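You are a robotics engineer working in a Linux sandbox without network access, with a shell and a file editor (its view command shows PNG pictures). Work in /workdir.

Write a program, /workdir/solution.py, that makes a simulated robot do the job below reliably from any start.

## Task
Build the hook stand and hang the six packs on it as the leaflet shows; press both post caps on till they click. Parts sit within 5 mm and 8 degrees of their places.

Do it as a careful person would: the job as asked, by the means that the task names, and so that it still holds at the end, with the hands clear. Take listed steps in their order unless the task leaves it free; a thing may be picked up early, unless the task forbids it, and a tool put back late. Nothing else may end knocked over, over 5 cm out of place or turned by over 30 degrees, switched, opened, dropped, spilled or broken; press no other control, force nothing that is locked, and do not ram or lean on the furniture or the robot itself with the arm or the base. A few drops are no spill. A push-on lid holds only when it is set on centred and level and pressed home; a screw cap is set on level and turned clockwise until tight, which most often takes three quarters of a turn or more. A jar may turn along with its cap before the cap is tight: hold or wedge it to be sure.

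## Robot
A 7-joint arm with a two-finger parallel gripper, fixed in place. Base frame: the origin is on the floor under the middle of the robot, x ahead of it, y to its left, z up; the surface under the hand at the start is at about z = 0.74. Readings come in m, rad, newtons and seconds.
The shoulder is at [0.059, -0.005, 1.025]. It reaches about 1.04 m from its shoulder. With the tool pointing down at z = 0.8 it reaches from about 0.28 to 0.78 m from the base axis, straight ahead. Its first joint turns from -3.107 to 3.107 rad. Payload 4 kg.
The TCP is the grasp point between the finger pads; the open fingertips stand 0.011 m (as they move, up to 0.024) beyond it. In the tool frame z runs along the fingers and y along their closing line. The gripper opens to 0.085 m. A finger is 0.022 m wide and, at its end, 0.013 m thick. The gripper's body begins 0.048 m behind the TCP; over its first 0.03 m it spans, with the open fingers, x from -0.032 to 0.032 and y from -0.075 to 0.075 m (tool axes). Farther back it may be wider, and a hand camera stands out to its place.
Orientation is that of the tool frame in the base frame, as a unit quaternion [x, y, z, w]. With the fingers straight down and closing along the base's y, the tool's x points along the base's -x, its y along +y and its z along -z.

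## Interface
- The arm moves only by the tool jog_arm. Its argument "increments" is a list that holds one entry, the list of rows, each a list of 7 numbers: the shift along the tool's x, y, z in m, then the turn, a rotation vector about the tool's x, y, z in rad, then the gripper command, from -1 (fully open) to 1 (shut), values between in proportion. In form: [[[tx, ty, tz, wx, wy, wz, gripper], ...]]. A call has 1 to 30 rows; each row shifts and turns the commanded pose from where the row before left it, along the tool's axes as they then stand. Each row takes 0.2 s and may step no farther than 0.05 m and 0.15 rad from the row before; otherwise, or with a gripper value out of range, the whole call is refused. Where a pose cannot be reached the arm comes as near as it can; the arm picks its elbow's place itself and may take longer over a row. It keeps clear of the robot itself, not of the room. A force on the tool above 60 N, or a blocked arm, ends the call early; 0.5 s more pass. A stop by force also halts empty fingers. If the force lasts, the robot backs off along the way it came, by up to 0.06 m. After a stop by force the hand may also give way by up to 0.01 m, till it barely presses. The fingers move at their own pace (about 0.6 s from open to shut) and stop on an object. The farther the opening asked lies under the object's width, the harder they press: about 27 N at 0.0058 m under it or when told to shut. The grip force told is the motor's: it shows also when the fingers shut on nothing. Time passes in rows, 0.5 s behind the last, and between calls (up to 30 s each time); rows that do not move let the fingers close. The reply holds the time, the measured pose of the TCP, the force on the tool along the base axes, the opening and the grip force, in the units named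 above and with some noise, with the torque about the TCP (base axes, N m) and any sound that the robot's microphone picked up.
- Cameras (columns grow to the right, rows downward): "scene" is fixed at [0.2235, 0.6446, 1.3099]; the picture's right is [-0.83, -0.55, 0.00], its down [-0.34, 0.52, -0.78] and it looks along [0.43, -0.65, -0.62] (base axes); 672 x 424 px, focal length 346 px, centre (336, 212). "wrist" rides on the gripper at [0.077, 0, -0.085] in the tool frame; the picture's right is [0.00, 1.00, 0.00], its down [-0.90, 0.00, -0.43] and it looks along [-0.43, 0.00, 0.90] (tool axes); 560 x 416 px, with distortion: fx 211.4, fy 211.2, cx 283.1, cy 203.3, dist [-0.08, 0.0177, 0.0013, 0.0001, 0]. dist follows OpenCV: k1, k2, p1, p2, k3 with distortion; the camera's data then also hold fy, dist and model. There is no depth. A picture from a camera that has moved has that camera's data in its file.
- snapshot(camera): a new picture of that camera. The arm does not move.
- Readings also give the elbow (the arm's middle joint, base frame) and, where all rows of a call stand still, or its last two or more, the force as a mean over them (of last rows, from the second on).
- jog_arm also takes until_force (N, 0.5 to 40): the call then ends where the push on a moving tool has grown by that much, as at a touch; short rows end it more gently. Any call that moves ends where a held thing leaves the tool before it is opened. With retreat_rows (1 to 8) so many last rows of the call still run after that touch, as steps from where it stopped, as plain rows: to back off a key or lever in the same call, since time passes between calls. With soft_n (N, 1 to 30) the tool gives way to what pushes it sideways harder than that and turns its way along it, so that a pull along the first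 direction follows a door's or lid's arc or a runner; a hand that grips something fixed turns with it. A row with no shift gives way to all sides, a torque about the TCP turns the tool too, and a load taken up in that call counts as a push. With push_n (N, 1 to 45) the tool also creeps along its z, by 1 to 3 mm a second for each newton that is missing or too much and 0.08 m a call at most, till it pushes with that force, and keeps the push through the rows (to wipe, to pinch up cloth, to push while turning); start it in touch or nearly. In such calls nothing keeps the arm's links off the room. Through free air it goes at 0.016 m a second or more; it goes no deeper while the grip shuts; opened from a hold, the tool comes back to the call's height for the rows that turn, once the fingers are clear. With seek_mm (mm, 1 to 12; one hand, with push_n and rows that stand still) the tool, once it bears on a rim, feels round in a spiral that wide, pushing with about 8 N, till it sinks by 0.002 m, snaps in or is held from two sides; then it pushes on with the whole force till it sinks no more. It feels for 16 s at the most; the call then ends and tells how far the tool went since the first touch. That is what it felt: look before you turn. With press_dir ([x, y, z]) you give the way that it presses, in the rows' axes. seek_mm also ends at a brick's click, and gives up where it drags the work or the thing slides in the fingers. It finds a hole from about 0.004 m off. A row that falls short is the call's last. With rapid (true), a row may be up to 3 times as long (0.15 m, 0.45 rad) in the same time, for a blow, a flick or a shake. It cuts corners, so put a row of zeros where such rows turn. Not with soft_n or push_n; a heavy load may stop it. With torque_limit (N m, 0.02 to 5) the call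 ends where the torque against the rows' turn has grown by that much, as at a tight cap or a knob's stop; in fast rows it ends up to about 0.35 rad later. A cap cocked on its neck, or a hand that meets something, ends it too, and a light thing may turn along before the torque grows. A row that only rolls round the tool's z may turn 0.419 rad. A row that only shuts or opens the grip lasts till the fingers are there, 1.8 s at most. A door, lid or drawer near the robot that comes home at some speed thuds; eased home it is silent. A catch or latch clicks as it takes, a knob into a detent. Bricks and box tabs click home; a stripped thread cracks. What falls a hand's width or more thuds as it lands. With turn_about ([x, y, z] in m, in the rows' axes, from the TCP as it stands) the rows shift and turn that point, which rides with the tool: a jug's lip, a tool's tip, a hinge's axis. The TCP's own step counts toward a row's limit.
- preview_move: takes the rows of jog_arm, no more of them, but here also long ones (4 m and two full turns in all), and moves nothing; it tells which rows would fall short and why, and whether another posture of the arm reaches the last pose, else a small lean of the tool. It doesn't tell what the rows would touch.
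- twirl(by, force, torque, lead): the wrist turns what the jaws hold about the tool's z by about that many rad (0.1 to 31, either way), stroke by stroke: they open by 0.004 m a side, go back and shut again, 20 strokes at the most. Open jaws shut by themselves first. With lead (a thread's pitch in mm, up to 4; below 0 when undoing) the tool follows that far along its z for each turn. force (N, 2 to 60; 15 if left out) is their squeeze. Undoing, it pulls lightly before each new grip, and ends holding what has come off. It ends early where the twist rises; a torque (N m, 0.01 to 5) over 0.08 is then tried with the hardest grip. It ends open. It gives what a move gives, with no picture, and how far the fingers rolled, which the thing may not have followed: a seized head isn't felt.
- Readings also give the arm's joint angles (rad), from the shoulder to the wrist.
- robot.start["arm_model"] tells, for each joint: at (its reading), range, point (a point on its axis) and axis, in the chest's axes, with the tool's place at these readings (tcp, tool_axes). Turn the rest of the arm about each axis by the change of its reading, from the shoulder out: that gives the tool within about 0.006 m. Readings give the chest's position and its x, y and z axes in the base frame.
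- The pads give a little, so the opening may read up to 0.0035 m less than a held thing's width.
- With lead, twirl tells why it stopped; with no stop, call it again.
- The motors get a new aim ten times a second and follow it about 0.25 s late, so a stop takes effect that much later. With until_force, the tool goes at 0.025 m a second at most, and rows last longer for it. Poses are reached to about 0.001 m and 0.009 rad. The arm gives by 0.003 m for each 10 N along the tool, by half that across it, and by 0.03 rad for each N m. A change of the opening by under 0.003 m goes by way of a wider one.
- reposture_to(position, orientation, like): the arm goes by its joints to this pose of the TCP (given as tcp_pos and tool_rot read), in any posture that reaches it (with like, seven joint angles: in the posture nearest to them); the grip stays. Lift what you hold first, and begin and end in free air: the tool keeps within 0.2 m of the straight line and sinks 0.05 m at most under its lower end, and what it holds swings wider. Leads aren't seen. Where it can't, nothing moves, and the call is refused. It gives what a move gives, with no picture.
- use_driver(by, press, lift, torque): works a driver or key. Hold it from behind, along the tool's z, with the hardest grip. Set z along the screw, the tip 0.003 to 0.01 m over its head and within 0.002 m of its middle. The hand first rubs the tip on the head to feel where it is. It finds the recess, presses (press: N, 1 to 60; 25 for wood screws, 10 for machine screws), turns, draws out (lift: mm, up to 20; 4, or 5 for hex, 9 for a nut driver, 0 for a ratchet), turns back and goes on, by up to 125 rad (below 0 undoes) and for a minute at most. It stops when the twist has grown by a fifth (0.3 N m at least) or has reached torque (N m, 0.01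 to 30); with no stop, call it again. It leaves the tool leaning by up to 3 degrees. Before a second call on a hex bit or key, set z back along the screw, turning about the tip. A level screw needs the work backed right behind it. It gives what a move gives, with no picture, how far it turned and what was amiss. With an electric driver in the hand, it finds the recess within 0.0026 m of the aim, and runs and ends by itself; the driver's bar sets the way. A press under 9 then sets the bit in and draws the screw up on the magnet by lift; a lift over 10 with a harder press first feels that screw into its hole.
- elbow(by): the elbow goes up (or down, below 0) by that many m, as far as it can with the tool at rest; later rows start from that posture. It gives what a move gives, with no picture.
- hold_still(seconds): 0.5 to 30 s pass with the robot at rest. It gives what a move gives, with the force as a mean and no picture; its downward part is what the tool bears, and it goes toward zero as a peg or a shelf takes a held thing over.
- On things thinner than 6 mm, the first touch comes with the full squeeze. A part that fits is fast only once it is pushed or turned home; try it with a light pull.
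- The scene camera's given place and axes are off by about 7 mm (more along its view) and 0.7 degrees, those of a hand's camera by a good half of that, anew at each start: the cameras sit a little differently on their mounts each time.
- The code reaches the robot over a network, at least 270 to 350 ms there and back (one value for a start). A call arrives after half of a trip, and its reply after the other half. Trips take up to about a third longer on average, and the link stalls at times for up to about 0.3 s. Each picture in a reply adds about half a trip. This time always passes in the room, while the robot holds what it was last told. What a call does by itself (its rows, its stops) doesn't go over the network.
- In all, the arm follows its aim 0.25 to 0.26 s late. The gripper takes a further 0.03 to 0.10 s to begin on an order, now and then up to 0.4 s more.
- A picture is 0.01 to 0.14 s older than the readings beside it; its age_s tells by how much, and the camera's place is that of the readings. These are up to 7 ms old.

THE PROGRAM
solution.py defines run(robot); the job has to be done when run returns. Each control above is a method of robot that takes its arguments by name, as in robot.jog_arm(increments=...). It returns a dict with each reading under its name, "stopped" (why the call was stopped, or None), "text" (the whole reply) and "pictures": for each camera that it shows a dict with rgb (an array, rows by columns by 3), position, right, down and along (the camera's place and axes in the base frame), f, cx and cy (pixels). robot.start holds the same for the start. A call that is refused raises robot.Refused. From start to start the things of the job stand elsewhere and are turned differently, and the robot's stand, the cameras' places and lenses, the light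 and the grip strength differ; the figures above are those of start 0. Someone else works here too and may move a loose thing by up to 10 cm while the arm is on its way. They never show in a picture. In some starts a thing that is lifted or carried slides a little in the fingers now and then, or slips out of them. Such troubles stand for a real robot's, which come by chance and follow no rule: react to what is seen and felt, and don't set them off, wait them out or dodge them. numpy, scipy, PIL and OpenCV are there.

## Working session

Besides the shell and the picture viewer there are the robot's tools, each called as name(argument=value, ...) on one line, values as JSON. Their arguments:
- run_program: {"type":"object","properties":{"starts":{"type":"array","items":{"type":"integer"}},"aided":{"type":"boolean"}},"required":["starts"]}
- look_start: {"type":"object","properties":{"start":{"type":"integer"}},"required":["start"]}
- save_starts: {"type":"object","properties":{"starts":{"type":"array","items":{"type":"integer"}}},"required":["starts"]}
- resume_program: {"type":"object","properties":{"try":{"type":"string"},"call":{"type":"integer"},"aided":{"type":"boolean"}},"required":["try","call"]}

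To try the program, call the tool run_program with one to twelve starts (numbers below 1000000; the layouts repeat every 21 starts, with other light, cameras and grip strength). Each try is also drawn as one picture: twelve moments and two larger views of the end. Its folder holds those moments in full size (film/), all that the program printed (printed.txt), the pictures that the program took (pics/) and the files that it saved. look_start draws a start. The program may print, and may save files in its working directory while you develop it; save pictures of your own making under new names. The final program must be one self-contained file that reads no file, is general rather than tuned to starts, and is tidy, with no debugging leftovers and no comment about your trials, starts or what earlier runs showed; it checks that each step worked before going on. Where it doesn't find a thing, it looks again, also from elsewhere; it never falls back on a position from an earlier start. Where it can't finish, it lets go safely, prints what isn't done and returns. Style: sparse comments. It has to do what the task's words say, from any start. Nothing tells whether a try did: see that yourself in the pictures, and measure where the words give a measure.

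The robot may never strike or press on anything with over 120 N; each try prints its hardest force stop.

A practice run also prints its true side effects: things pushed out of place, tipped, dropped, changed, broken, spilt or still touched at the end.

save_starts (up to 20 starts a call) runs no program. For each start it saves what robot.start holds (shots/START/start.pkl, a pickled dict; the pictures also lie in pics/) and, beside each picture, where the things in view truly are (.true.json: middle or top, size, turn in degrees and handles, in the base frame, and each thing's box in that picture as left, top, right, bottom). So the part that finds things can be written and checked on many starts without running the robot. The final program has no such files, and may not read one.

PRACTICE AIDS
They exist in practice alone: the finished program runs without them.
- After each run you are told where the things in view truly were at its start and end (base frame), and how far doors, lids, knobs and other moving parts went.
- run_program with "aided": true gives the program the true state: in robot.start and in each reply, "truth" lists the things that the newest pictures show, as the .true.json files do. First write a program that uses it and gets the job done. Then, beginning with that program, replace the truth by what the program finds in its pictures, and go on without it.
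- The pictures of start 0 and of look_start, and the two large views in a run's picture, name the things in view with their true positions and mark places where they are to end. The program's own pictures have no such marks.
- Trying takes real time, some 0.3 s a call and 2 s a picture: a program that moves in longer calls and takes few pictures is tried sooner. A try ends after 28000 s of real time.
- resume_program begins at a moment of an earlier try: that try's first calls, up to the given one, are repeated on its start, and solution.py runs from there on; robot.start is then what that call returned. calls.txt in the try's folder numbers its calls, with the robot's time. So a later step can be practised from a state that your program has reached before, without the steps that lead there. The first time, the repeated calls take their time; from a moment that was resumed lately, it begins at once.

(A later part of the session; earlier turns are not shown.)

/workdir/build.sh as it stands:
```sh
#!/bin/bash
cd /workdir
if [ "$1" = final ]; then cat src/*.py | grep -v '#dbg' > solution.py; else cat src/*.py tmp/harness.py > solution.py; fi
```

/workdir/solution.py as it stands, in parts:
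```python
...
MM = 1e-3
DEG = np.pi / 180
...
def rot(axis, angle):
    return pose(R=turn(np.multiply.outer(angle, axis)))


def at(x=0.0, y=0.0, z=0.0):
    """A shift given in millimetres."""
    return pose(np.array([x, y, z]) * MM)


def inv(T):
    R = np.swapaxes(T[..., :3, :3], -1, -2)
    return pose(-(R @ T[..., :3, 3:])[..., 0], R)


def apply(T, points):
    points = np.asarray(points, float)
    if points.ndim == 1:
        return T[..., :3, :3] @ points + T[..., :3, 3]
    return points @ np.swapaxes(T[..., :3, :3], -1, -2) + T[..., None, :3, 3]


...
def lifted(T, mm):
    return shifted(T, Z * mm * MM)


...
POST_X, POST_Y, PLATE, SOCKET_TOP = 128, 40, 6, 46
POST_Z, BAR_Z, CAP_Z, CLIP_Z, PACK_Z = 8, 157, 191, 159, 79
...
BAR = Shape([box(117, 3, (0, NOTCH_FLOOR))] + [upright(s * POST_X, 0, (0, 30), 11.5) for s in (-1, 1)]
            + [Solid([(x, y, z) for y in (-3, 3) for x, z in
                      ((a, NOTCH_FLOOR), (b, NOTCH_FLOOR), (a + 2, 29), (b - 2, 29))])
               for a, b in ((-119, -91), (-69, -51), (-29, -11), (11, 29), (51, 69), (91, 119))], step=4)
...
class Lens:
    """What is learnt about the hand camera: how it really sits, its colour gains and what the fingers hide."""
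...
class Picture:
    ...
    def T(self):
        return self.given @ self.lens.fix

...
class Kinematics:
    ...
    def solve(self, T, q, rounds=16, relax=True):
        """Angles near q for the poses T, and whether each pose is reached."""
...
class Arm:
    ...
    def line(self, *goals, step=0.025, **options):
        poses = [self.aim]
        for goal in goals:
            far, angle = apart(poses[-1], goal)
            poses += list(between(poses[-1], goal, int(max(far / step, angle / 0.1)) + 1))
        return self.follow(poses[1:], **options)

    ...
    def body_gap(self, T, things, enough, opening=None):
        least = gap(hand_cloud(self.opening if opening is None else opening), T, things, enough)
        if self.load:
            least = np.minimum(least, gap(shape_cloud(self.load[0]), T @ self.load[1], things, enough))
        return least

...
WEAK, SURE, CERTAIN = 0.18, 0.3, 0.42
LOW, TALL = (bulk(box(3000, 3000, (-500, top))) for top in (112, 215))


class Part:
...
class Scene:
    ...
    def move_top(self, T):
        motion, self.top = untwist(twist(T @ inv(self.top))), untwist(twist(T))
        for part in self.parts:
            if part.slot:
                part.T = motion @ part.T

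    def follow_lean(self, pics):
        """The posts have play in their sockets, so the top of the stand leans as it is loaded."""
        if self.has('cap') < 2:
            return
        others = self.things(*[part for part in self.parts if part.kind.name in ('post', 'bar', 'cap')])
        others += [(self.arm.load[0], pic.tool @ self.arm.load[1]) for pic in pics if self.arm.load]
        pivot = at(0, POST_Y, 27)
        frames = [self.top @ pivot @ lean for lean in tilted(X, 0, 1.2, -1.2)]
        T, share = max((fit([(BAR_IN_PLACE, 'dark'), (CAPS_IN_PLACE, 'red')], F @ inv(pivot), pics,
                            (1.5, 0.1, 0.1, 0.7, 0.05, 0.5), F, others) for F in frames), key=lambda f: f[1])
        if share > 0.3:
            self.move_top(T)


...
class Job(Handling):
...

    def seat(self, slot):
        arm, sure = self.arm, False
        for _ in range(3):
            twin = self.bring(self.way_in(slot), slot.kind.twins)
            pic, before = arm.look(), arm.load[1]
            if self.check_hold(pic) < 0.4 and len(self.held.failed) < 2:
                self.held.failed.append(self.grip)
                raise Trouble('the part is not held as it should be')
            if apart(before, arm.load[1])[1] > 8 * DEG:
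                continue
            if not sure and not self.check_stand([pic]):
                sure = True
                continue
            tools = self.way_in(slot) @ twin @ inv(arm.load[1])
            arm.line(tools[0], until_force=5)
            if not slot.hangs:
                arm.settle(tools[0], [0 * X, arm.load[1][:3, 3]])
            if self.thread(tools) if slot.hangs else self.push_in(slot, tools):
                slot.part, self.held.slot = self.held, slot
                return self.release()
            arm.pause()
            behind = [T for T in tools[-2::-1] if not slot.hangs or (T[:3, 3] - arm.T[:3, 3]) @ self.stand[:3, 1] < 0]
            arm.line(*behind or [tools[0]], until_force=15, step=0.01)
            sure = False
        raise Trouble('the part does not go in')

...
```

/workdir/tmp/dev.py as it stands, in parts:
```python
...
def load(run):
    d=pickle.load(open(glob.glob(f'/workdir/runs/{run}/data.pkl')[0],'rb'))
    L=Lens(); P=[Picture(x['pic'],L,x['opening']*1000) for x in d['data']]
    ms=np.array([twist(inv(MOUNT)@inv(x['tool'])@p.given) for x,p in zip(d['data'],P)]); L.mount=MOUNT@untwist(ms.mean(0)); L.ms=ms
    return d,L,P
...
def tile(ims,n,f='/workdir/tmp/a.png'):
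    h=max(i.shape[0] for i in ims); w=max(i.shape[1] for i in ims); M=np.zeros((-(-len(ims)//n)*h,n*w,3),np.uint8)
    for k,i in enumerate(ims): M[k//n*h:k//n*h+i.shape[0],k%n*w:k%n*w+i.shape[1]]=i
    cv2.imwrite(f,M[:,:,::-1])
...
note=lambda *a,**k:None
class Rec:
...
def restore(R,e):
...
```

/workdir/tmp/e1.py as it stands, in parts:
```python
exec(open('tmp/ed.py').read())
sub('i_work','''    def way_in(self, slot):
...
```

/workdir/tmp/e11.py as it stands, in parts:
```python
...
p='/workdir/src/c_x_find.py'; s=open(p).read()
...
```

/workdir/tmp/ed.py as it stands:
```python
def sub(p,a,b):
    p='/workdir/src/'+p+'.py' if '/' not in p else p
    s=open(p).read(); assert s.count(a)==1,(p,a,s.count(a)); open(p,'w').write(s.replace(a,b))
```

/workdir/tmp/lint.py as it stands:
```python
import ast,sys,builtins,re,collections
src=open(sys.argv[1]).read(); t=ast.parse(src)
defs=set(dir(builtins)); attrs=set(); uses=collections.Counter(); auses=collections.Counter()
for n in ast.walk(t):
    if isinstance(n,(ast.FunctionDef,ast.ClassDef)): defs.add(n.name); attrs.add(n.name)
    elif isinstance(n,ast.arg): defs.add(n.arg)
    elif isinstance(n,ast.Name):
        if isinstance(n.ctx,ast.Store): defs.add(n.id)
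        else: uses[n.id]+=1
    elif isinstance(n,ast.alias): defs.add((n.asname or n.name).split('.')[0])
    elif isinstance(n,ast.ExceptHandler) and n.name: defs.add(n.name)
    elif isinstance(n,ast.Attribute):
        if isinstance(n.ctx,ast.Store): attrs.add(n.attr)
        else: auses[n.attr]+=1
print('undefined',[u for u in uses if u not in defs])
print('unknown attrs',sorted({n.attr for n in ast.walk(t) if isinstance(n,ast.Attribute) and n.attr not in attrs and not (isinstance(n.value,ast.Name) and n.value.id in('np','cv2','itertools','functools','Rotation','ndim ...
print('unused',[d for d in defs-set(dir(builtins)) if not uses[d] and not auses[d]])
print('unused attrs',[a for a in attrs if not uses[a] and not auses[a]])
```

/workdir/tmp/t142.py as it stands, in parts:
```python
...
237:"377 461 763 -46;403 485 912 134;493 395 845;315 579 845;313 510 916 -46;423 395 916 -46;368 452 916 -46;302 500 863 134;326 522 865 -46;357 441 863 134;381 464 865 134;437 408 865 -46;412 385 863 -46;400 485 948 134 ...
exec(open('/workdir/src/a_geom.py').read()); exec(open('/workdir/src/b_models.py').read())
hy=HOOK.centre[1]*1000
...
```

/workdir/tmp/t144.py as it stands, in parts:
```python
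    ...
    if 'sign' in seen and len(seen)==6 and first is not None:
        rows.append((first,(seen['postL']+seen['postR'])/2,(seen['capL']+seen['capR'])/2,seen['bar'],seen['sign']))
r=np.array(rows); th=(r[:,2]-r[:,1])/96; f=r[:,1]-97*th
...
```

```bash
cd /workdir; export OMP_NUM_THREADS=1 OPENBLAS_NUM_THREADS=1; cp -r src tmp/src_bak17; python3 - <<'E'
exec(open('tmp/ed.py').read())
sub('i_work','''    def seat(self, slot):
''','''    def straighten(self):
        """The loaded posts lean forward in their sockets. Tipping them back by the held sign brings their feet under them."""
        arm, pivot = self.arm, self.top @ LEAN_PIVOT
        ahead, height = apply(inv(self.stand @ LEAN_PIVOT) @ self.top @ at(0, POST_Y, BAR_Z), BAR.centre)[1:] * (-1, 1)
        back, plumb = (pivot @ rot(X, angle - ahead / height) @ inv(pivot) for angle in (-3.5 * DEG, 0))
        seated = arm.T
        arm.line(lifted(seated, 1.5), lifted(back @ seated, 1.5), until_force=5, step=0.002)
        note('straighten', ahead * 1000, bool(arm.stopped), arm.force @ self.stand[:3, :3])  #dbg
        arm.line(lifted(plumb @ seated, 1.5), plumb @ seated, step=0.002)
        self.move_top(plumb @ self.top)

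    def seat(self, slot):
''')
sub('i_work','''                slot.part, self.held.slot = self.held, slot
''','''                if slot.kind.name == 'sign':
                    self.straighten()
                slot.part, self.held.slot = self.held, slot
''')
sub('h_job','''        pivot = at(0, POST_Y, 27)
        frames = [self.top @ pivot @ lean for''','''        frames = [self.top @ LEAN_PIVOT @ lean for''')
sub('h_job',"F @ inv(pivot), pics,","F @ inv(LEAN_PIVOT), pics,")
sub('h_job','''for top in (112, 215))
''','''for top in (112, 215))
LEAN_PIVOT = at(0, POST_Y, 27)
''')
E
cat > tmp/t145.py <<'E'
exec(open('/workdir/tmp/dev.py').read())
for run in ('028_start204','028_start205','028_start210','028_start212'):
    R=Rec.__new__(Rec); R.d=pickle.loads(b''.join(open(f,'rb').read() for f in sorted(glob.glob(f'/workdir/runs/{run}/rec*.p[ak]*')))); R.calls,R.events=R.d['calls'],R.d['events']; R.L=Lens()
    e=[e for e in R.events if e['what']=='in'][-1]; j=restore(R,e); j.arm.T=j.arm.aim=e['T']; j.arm.q=e['q']
    show=lambda T:(apply(inv(j.stand)@T@j.arm.load[1],Z*0.013)*1000).round(1).tolist()+[round(np.degrees(-(inv(j.stand)@T@j.arm.load[1])[1,2]),1)]
    def follow(poses,**o):
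        q,ok=j.arm.kin.solve(np.array(poses),np.tile(j.arm.q,(len(poses),1)),10,relax=False)
        print('   ',len(poses),o,show(poses[-1]),ok.all(),(j.arm.body_gap(np.array(poses),j.fixed,0.1).min()*1000).round()); j.arm.T=j.arm.aim=poses[-1]; return True
    j.arm.follow=follow; j.arm.stopped=None; j.arm.force=np.zeros(3); note=lambda *a,**k:None
    print(run,j.held.kind.name,show(j.arm.T)); j.straighten(); print('    top',apply(inv(j.stand)@j.top,np.array([0,40,172])*MM)*1000)
E
python3 tmp/t145.py; ./build.sh final; python3 tmp/lint.py solution.py | grep -v "unknown attrs"; cp solution.py tmp/final_v4.py; diff tmp/final_v3.py tmp/final_v4.py
```

```text
028_start204 sign [1.0, 36.2, 172.1, np.float64(1.6)]
    11 {'until_force': 5} [1.0, 48.7, 173.4, np.float64(-3.3)] True 100.0
    8 {} [1.0, 39.8, 172.2, np.float64(0.2)] True 100.0
    top [  0.437  40.011 171.599]
028_start205 sign [0.8, 38.6, 172.2, np.float64(1.9)]
    11 {'until_force': 5} [0.8, 50.6, 173.3, np.float64(-2.8)] True 100.0
    8 {} [0.8, 41.8, 172.2, np.float64(0.7)] True 100.0
    top [  0.926  40.006 171.723]
028_start210 sign [1.1, 37.0, 171.8, np.float64(1.5)]
    11 {'until_force': 5} [1.1, 49.2, 173.0, np.float64(-3.3)] True 100.0
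    8 {} [1.1, 40.3, 171.8, np.float64(0.2)] True 100.0
    top [  0.396  40.008 171.656]
028_start212 sign [0.5, 36.6, 172.1, np.float64(1.8)]
    11 {'until_force': 5} [0.5, 49.0, 173.3, np.float64(-3.0)] True 100.0
    8 {} [0.5, 40.1, 172.1, np.float64(0.5)] True 100.0
    top [  0.055  40.004 171.868]
undefined []
unused ['_', 'run']
unused attrs ['run']
1542a1543
> LEAN_PIVOT = at(0, POST_Y, 27)
1861,1863c1862,1863
<         pivot = at(0, POST_Y, 27)
<         frames = [self.top @ pivot @ lean for lean in tilted(X, 0, 1.2, -1.2)]
<         T, share = max((fit([(BAR_IN_PLACE, 'dark'), (CAPS_IN_PLACE, 'red')], F @ inv(pivot), pics,
---
>         frames = [self.top @ LEAN_PIVOT @ lean for lean in tilted(X, 0, 1.2, -1.2)]
>         T, share = max((fit([(BAR_IN_PLACE, 'dark'), (CAPS_IN_PLACE, 'red')], F @ inv(LEAN_PIVOT), pics,
2438a2439,2448
>     def straighten(self):
>         """The loaded posts lean forward in their sockets. Tipping them back by the held sign brings their feet under them."""
>         arm, pivot = self.arm, self.top @ LEAN_PIVOT
>         ahead, height = apply(inv(self.stand @ LEAN_PIVOT) @ self.top @ at(0, POST_Y, BAR_Z), BAR.centre)[1:] * (-1, 1)
>         back, plumb = (pivot @ rot(X, angle - ahead / height) @ inv(pivot) for angle in (-3.5 * DEG, 0))
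>         seated = arm.T
>         arm.line(lifted(seated, 1.5), lifted(back @ seated, 1.5), until_force=5, step=0.002)
>         arm.line(lifted(plumb @ seated, 1.5), plumb @ seated, step=0.002)
>         self.move_top(plumb @ self.top)
> 
2456a2467,2468
>                 if slot.kind.name == 'sign':
>                     self.straighten()
```

run_program(starts=[238,239,240])

```text
start 238: the program ran to its end; ended at 1503 s after 669 calls; force stops 0; side effects: none; picture: runs/031_start238/film.png
truly, at the start (base frame, m): hook stand base middle [0.388, -0.265, 0.763], turned -133.0 degrees; notched bar middle [0.205, -0.41, 0.763], turned -45.0 degrees; stand post middle [0.14, -0.532, 0.845], turned -135.0 degrees; stand post middle [0.196, -0.588, 0.845], turned -135.0 degrees; display hook middle [0.547, -0.069, 0.766], turned 124.0 degrees; rim block pack middle [0.323, -0.03, 0.789], turned 89.0 degrees; rim block pack middle [0.478, 0.129, 0.789], turned 6.0 degrees; display hook middle [0.769, -0.096, 0.758], turned -39.0 degrees; drain powder pack middle [0.17, -0.183, 0.789], turned 118.0 degrees; drain powder pack middle [0.578, 0.17, 0.789], turned 110.0 degrees; display hook middle [0.599, -0.126, 0.766], turned 114.0 degrees; camphor tablet pack middle [0.339, -0.109, 0.789], turned 50.0 degrees; camphor tablet pack middle [0.58, -0.254, 0.793], turned 63.0 degrees; header sign middle [0.159, -0.456, 0.801], turned -45.0 degrees; post cap middle [-0.03, -0.442, 0.75], turned 86.0 degrees; post cap middle [0.133, -0.241, 0.75], turned 71.0 degrees
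truly, at the end (base frame, m): hook stand base middle [0.388, -0.265, 0.763], turned -133.0 degrees; notched bar middle [0.415, -0.29, 0.912], turned 47.0 degrees; stand post middle [0.503, -0.197, 0.845], turned -86.0 degrees; stand post middle [0.33, -0.385, 0.845], turned -89.0 degrees; display hook middle [0.38, -0.257, 0.916], turned -133.0 degrees; rim block pack middle [0.424, -0.189, 0.863], turned 48.0 degrees; rim block pack middle [0.448, -0.211, 0.865], turned -133.0 degrees; display hook middle [0.325, -0.316, 0.916], turned -133.0 degrees; drain powder pack middle [0.368, -0.247, 0.863], turned -133.0 degrees; drain powder pack middle [0.394, -0.271, 0.865], turned 48.0 degrees; display hook middle [0.434, -0.198, 0.916], turned -133.0 degrees; camphor tablet pack middle [0.314, -0.306, 0.863], turned -132.0 degrees; camphor tablet pack middle [0.339, -0.329, 0.865], turned 48.0 degrees; header sign middle [0.413, -0.288, 0.948], turned 47.0 degrees; post cap middle [0.502, -0.195, 0.941], turned 127.0 degrees; post cap middle [0.328, -0.384, 0.941], turned 150.0 degrees

start 239: the program ran to its end; ended at 1479 s after 670 calls; force stops 0; side effects: none; picture: runs/031_start239/film.png
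truly, at the start (base frame, m): hook stand base middle [0.44, 0.121, 0.763], turned -67.0 degrees; notched bar middle [0.435, -0.095, 0.763], turned 0.0 degrees; stand post middle [0.475, -0.227, 0.845], turned -90.0 degrees; stand post middle [0.555, -0.227, 0.845], turned -90.0 degrees; display hook middle [0.592, 0.471, 0.765], turned 8.0 degrees; rim block pack middle [0.237, 0.207, 0.789], turned 97.0 degrees; rim block pack middle [0.687, 0.4, 0.789], turned 56.0 degrees; display hook middle [0.616, 0.163, 0.758], turned 5.0 degrees; drain powder pack middle [0.544, 0.538, 0.797], turned -90.0 degrees; drain powder pack middle [0.426, 0.433, 0.797], turned -69.0 degrees; display hook middle [0.401, 0.564, 0.758], turned -93.0 degrees; camphor tablet pack middle [0.475, 0.345, 0.797], turned 71.0 degrees; camphor tablet pack middle [0.28, 0.132, 0.789], turned -98.0 degrees; header sign middle [0.435, -0.16, 0.801], turned 0.0 degrees; post cap middle [0.255, 0.006, 0.75], turned -48.0 degrees; post cap middle [0.345, -0.316, 0.75], turned 113.0 degrees
truly, at the end (base frame, m): hook stand base middle [0.44, 0.121, 0.763], turned -67.0 degrees; notched bar middle [0.471, 0.135, 0.912], turned 113.0 degrees; stand post middle [0.423, 0.253, 0.845], turned -67.0 degrees; stand post middle [0.525, 0.018, 0.845], turned -37.0 degrees; display hook middle [0.458, 0.043, 0.916], turned -67.0 degrees; rim block pack middle [0.413, 0.197, 0.865], turned -67.0 degrees; rim block pack middle [0.382, 0.184, 0.862], turned 114.0 degrees; display hook middle [0.427, 0.117, 0.916], turned -67.0 degrees; drain powder pack middle [0.414, 0.111, 0.863], turned 113.0 degrees; drain powder pack middle [0.445, 0.125, 0.865], turned -67.0 degrees; display hook middle [0.395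, 0.19, 0.916], turned -67.0 degrees; camphor tablet pack middle [0.476, 0.051, 0.865], turned 113.0 degrees; camphor tablet pack middle [0.445, 0.037, 0.862], turned 114.0 degrees; header sign middle [0.468, 0.134, 0.948], turned 113.0 degrees; post cap middle [0.521, 0.017, 0.941], turned -113.0 degrees; post cap middle [0.42, 0.252, 0.941], turned -123.0 degrees

start 240: the program ran to its end; ended at 1525 s after 716 calls; force stops 0; side effects: none; picture: runs/031_start240/film.png
truly, at the start (base frame, m): hook stand base middle [0.548, 0.154, 0.763], turned -91.0 degrees; notched bar middle [0.383, 0.148, 0.755], turned -110.0 degrees; stand post middle [0.511, -0.18, 0.845], turned -91.0 degrees; stand post middle [0.591, -0.182, 0.845], turned -91.0 degrees; display hook middle [0.685, 0.482, 0.758], turned -11.0 degrees; rim block pack middle [0.324, 0.331, 0.789], turned -99.0 degrees; rim block pack middle [0.539, 0.52, 0.797], turned 178.0 degrees; display hook middle [0.677, 0.634, 0.758], turned 164.0 degrees; drain powder pack middle [0.314, 0.631, 0.789], turned 132.0 degrees; drain powder pack middle [0.469, 0.471, 0.797], turned -48.0 degrees; display hook middle [0.571, 0.434, 0.766], turned 149.0 degrees; camphor tablet pack middle [0.391, 0.557, 0.797], turned -96.0 degrees; camphor tablet pack middle [0.29, 0.487, 0.789], turned 82.0 degrees; header sign middle [0.472, -0.112, 0.801], turned -1.0 degrees; post cap middle [0.735, -0.084, 0.75], turned -75.0 degrees; post cap middle [0.465, -0.172, 0.758], turned -21.0 degrees
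truly, at the end (base frame, m): hook stand base middle [0.548, 0.154, 0.763], turned -91.0 degrees; notched bar middle [0.585, 0.153, 0.912], turned -91.0 degrees; stand post middle [0.584, 0.025, 0.845], turned -46.0 degrees; stand post middle [0.59, 0.281, 0.845], turned -76.0 degrees; display hook middle [0.537, 0.154, 0.916], turned -91.0 degrees; rim block pack middle [0.524, 0.235, 0.863], turned -94.0 degrees; rim block pack middle [0.558, 0.235, 0.865], turned 89.0 degrees; display hook middle [0.535, 0.074, 0.916], turned -91.0 degrees; drain powder pack middle [0.557, 0.153, 0.865], turned 89.0 degrees; drain powder pack middle [0.52, 0.154, 0.863], turned -91.0 degrees; display hook middle [0.539, 0.235, 0.916], turned -91.0 degrees; camphor tablet pack middle [0.555, 0.074, 0.865], turned -91.0 degrees; camphor tablet pack middle [0.522, 0.074, 0.863], turned 89.0 degrees; header sign middle [0.582, 0.153, 0.948], turned 89.0 degrees; post cap middle [0.588, 0.281, 0.941], turned -47.0 degrees; post cap middle [0.582, 0.026, 0.941], turned 24.0 degrees
```

```bash
cd /workdir; cmp solution.py tmp/final_v4.py && echo "solution = v4"; python3 - <<'E'
s=open('tmp/t142.py').read()
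new='''D={238:"388 -265 763 -133;415 -290 912 47;503 -197 845;330 -385 845;380 -257 916 -133;325 -316 916 -133;434 -198 916 -133;424 -189 863 48;448 -211 865 -133;368 -247 863 -133;394 -271 865 48;314 -306 863 -132;339 -329 865 48;413 -288 948 47;502 -195 941;328 -384 941",
239:"440 121 763 -67;471 135 912 113;423 253 845;525 18 845;458 43 916 -67;427 117 916 -67;395 190 916 -67;413 197 865 -67;382 184 862 114;414 111 863 113;445 125 865 -67;476 51 865 113;445 37 862 114;468 134 948 113;521 17 941;420 252 941",
240:"548 154 763 -91;585 153 912 -91;584 25 845;590 281 845;537 154 916 -91;535 74 916 -91;539 235 916 -91;524 235 863 -94;558 235 865 89;557 153 865 89;520 154 863 -91;555 74 865 -91;522 74 863 89;582 153 948 89;588 281 941;582 26 941"}
'''
s=s.replace("exec(open('/workdir/src/a_geom.py')",new+"exec(open('/workdir/src/a_geom.py')",1)
s+="    print('    ahead: mid %.1f cap %.1f bar %.1f sign %.1f'%(40-L[2:4,1].mean(),40-L[14:,1].mean(),40-L[1,1],40-L[13,1]))\n"
open('tmp/t146.py','w').write(s)
E
python3 tmp/t146.py; tail -75 runs/031_start239/calls.txt | head -32 | tr '\n' ';'
```

```text
solution = v4
POST 128 40 hook centre y -47.7
238 posts 2.3 | from base: bar,hooks,packs,sign,caps [3.2 4.4 2.  6.  4.5] | from bar [1.2 2.7 2.8 1.4] deg 1.0
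    ahead: mid 1.4 cap 3.5 bar 3.2 sign 6.0
239 posts 4.1 | from base: bar,hooks,packs,sign,caps [6.  6.9 4.2 9.2 7.2] | from bar [0.9 3.3 3.2 1.3] deg 1.0
    ahead: mid 3.0 cap 6.6 bar 6.0 sign 9.1
240 posts 1.8 | from base: bar,hooks,packs,sign,caps [3.  3.9 3.  6.  3.8] | from bar [1.2 3.4 3.  1.2] deg 3.0
    ahead: mid 1.0 cap 3.0 bar 3.0 sign 6.0
596 1315.4 s reposture_to;597 1316.8 s hold_still;598 1317.2 s snapshot;599 1322.9 s reposture_to;600 1324.2 s hold_still;601 1324.6 s snapshot;602 1326.7 s jog_arm;603 1328.3 s reposture_to;604 1330.6 s reposture_to;605 1332.0 s hold_still;606 1332.3 s snapshot;607 1333.7 s jog_arm;608 1336.4 s jog_arm;609 1337.7 s jog_arm;610 1338.9 s jog_arm;611 1340.2 s jog_arm;612 1343.0 s jog_arm;613 1346.2 s reposture_to;614 1350.9 s reposture_to;615 1352.4 s reposture_to;616 1353.7 s hold_still;617 1354.1 s snapshot;618 1355.6 s jog_arm;619 1359.3 s jog_arm;620 1362.9 s jog_arm;621 1365.6 s jog_arm;622 1366.9 s jog_arm;623 1368.8 s jog_arm;624 1370.0 s jog_arm;625 1371.7 s jog_arm;626 1377.8 s reposture_to;627 1379.1 s hold_still;
```

```bash
cd /workdir; export OMP_NUM_THREADS=1 OPENBLAS_NUM_THREADS=1; sed -i 's/rows.append((first,/rows.append((int(run.split("start")[1])%21,first,/' tmp/t144.py; python3 - <<'E'
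s=open('tmp/t144.py').read().split("r=np.array(rows)")[0]
s+='''
r=np.array(rows); res=[]
for L in sorted(set(r[:,0])):
    x=r[r[:,0]==L]; print(int(L),' | '.join('first %.1f mid %.1f cap %.1f bar %.1f sign %.1f'%tuple(v[1:]) for v in x))
    if len(x)>1: res+=list((x[:,3]-x[:,3].mean())*np.sqrt(len(x)/(len(x)-1)))
print('cap spread overall',r[:,3].std().round(2),'within a layout',np.std(res).round(2))
'''
open('tmp/t147.py','w').write(s)
E
timeout 120 python3 tmp/t147.py
```

```text
0 first 0.5 mid 2.5 cap 5.5 bar 5.0 sign 7.0 | first 0.5 mid 2.0 cap 4.0 bar 4.0 sign 6.9
1 first 0.4 mid 2.5 cap 5.0 bar 4.9 sign 6.9
2 first -0.7 mid 1.3 cap 3.3 bar 2.8 sign 5.8 | first -0.7 mid 1.3 cap 3.3 bar 2.8 sign 5.8
3 first -1.4 mid 2.1 cap 4.6 bar 3.9 sign 7.5 | first -1.4 mid 2.1 cap 4.6 bar 3.9 sign 6.7
4 first -0.5 mid 2.5 cap 5.0 bar 5.0 sign 7.0
5 first 0.4 mid 2.5 cap 5.0 bar 4.7 sign 6.8
6 first -0.7 mid 3.2 cap 6.1 bar 5.3 sign 8.9 | first -0.7 mid 1.8 cap 3.9 bar 3.9 sign 6.0
7 first -0.4 mid 1.8 cap 4.6 bar 3.9 sign 7.4 | first -0.7 mid 2.8 cap 6.7 bar 6.0 sign 8.2
8 first -0.1 mid 1.7 cap 3.5 bar 3.8 sign 5.5 | first -0.1 mid 2.4 cap 5.1 bar 5.1 sign 7.7
9 first -1.5 mid 2.5 cap 5.5 bar 5.0 sign 8.0 | first -1.0 mid 2.0 cap 4.5 bar 4.0 sign 7.0
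10 first 0.3 mid 2.3 cap 4.8 bar 4.9 sign 6.9
11 first -0.5 mid 1.4 cap 3.4 bar 2.9 sign 4.9 | first -1.0 mid 2.0 cap 5.0 bar 4.0 sign 7.0
12 first -1.0 mid 2.0 cap 5.1 bar 4.1 sign 8.0 | first -0.6 mid 3.0 cap 6.6 bar 6.0 sign 9.4
13 first -0.5 mid 2.0 cap 5.0 bar 4.0 sign 8.0 | first -1.0 mid 2.0 cap 4.5 bar 4.0 sign 7.0 | first -1.0 mid 3.0 cap 6.5 bar 6.0 sign 8.0
15 first -0.3 mid 1.7 cap 4.1 bar 3.7 sign 5.6
16 first -0.0 mid 2.5 cap 5.0 bar 5.0 sign 6.9 | first 0.5 mid 2.0 cap 4.0 bar 4.0 sign 6.0
17 first -0.7 mid 2.5 cap 6.4 bar 6.0 sign 8.1 | first 0.0 mid 1.5 cap 3.6 bar 3.2 sign 5.3
18 first -0.5 mid 1.5 cap 4.0 bar 4.0 sign 7.0 | first -0.5 mid 2.0 cap 4.5 bar 4.0 sign 7.0
19 first -0.6 mid 2.4 cap 4.9 bar 4.9 sign 6.9 | first -0.6 mid 1.8 cap 4.4 bar 3.9 sign 8.0
20 first -0.5 mid 1.6 cap 3.7 bar 3.7 sign 6.6 | first -0.4 mid 1.1 cap 3.1 bar 3.7 sign 2.5
cap spread overall 0.95 within a layout 1.03
```

```bash
cd /workdir; python3 - <<'E'
exec(open('tmp/ed.py').read())
sub('i_work','(-3.5 * DEG, 0)','(-6 * DEG, 0)')
E
./build.sh final; python3 tmp/lint.py solution.py | head -1; cp solution.py tmp/final_v5.py; diff tmp/final_v4.py tmp/final_v5.py
```

```text
undefined []
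2443c2443
<         back, plumb = (pivot @ rot(X, angle - ahead / height) @ inv(pivot) for angle in (-3.5 * DEG, 0))
---
>         back, plumb = (pivot @ rot(X, angle - ahead / height) @ inv(pivot) for angle in (-6 * DEG, 0))
```

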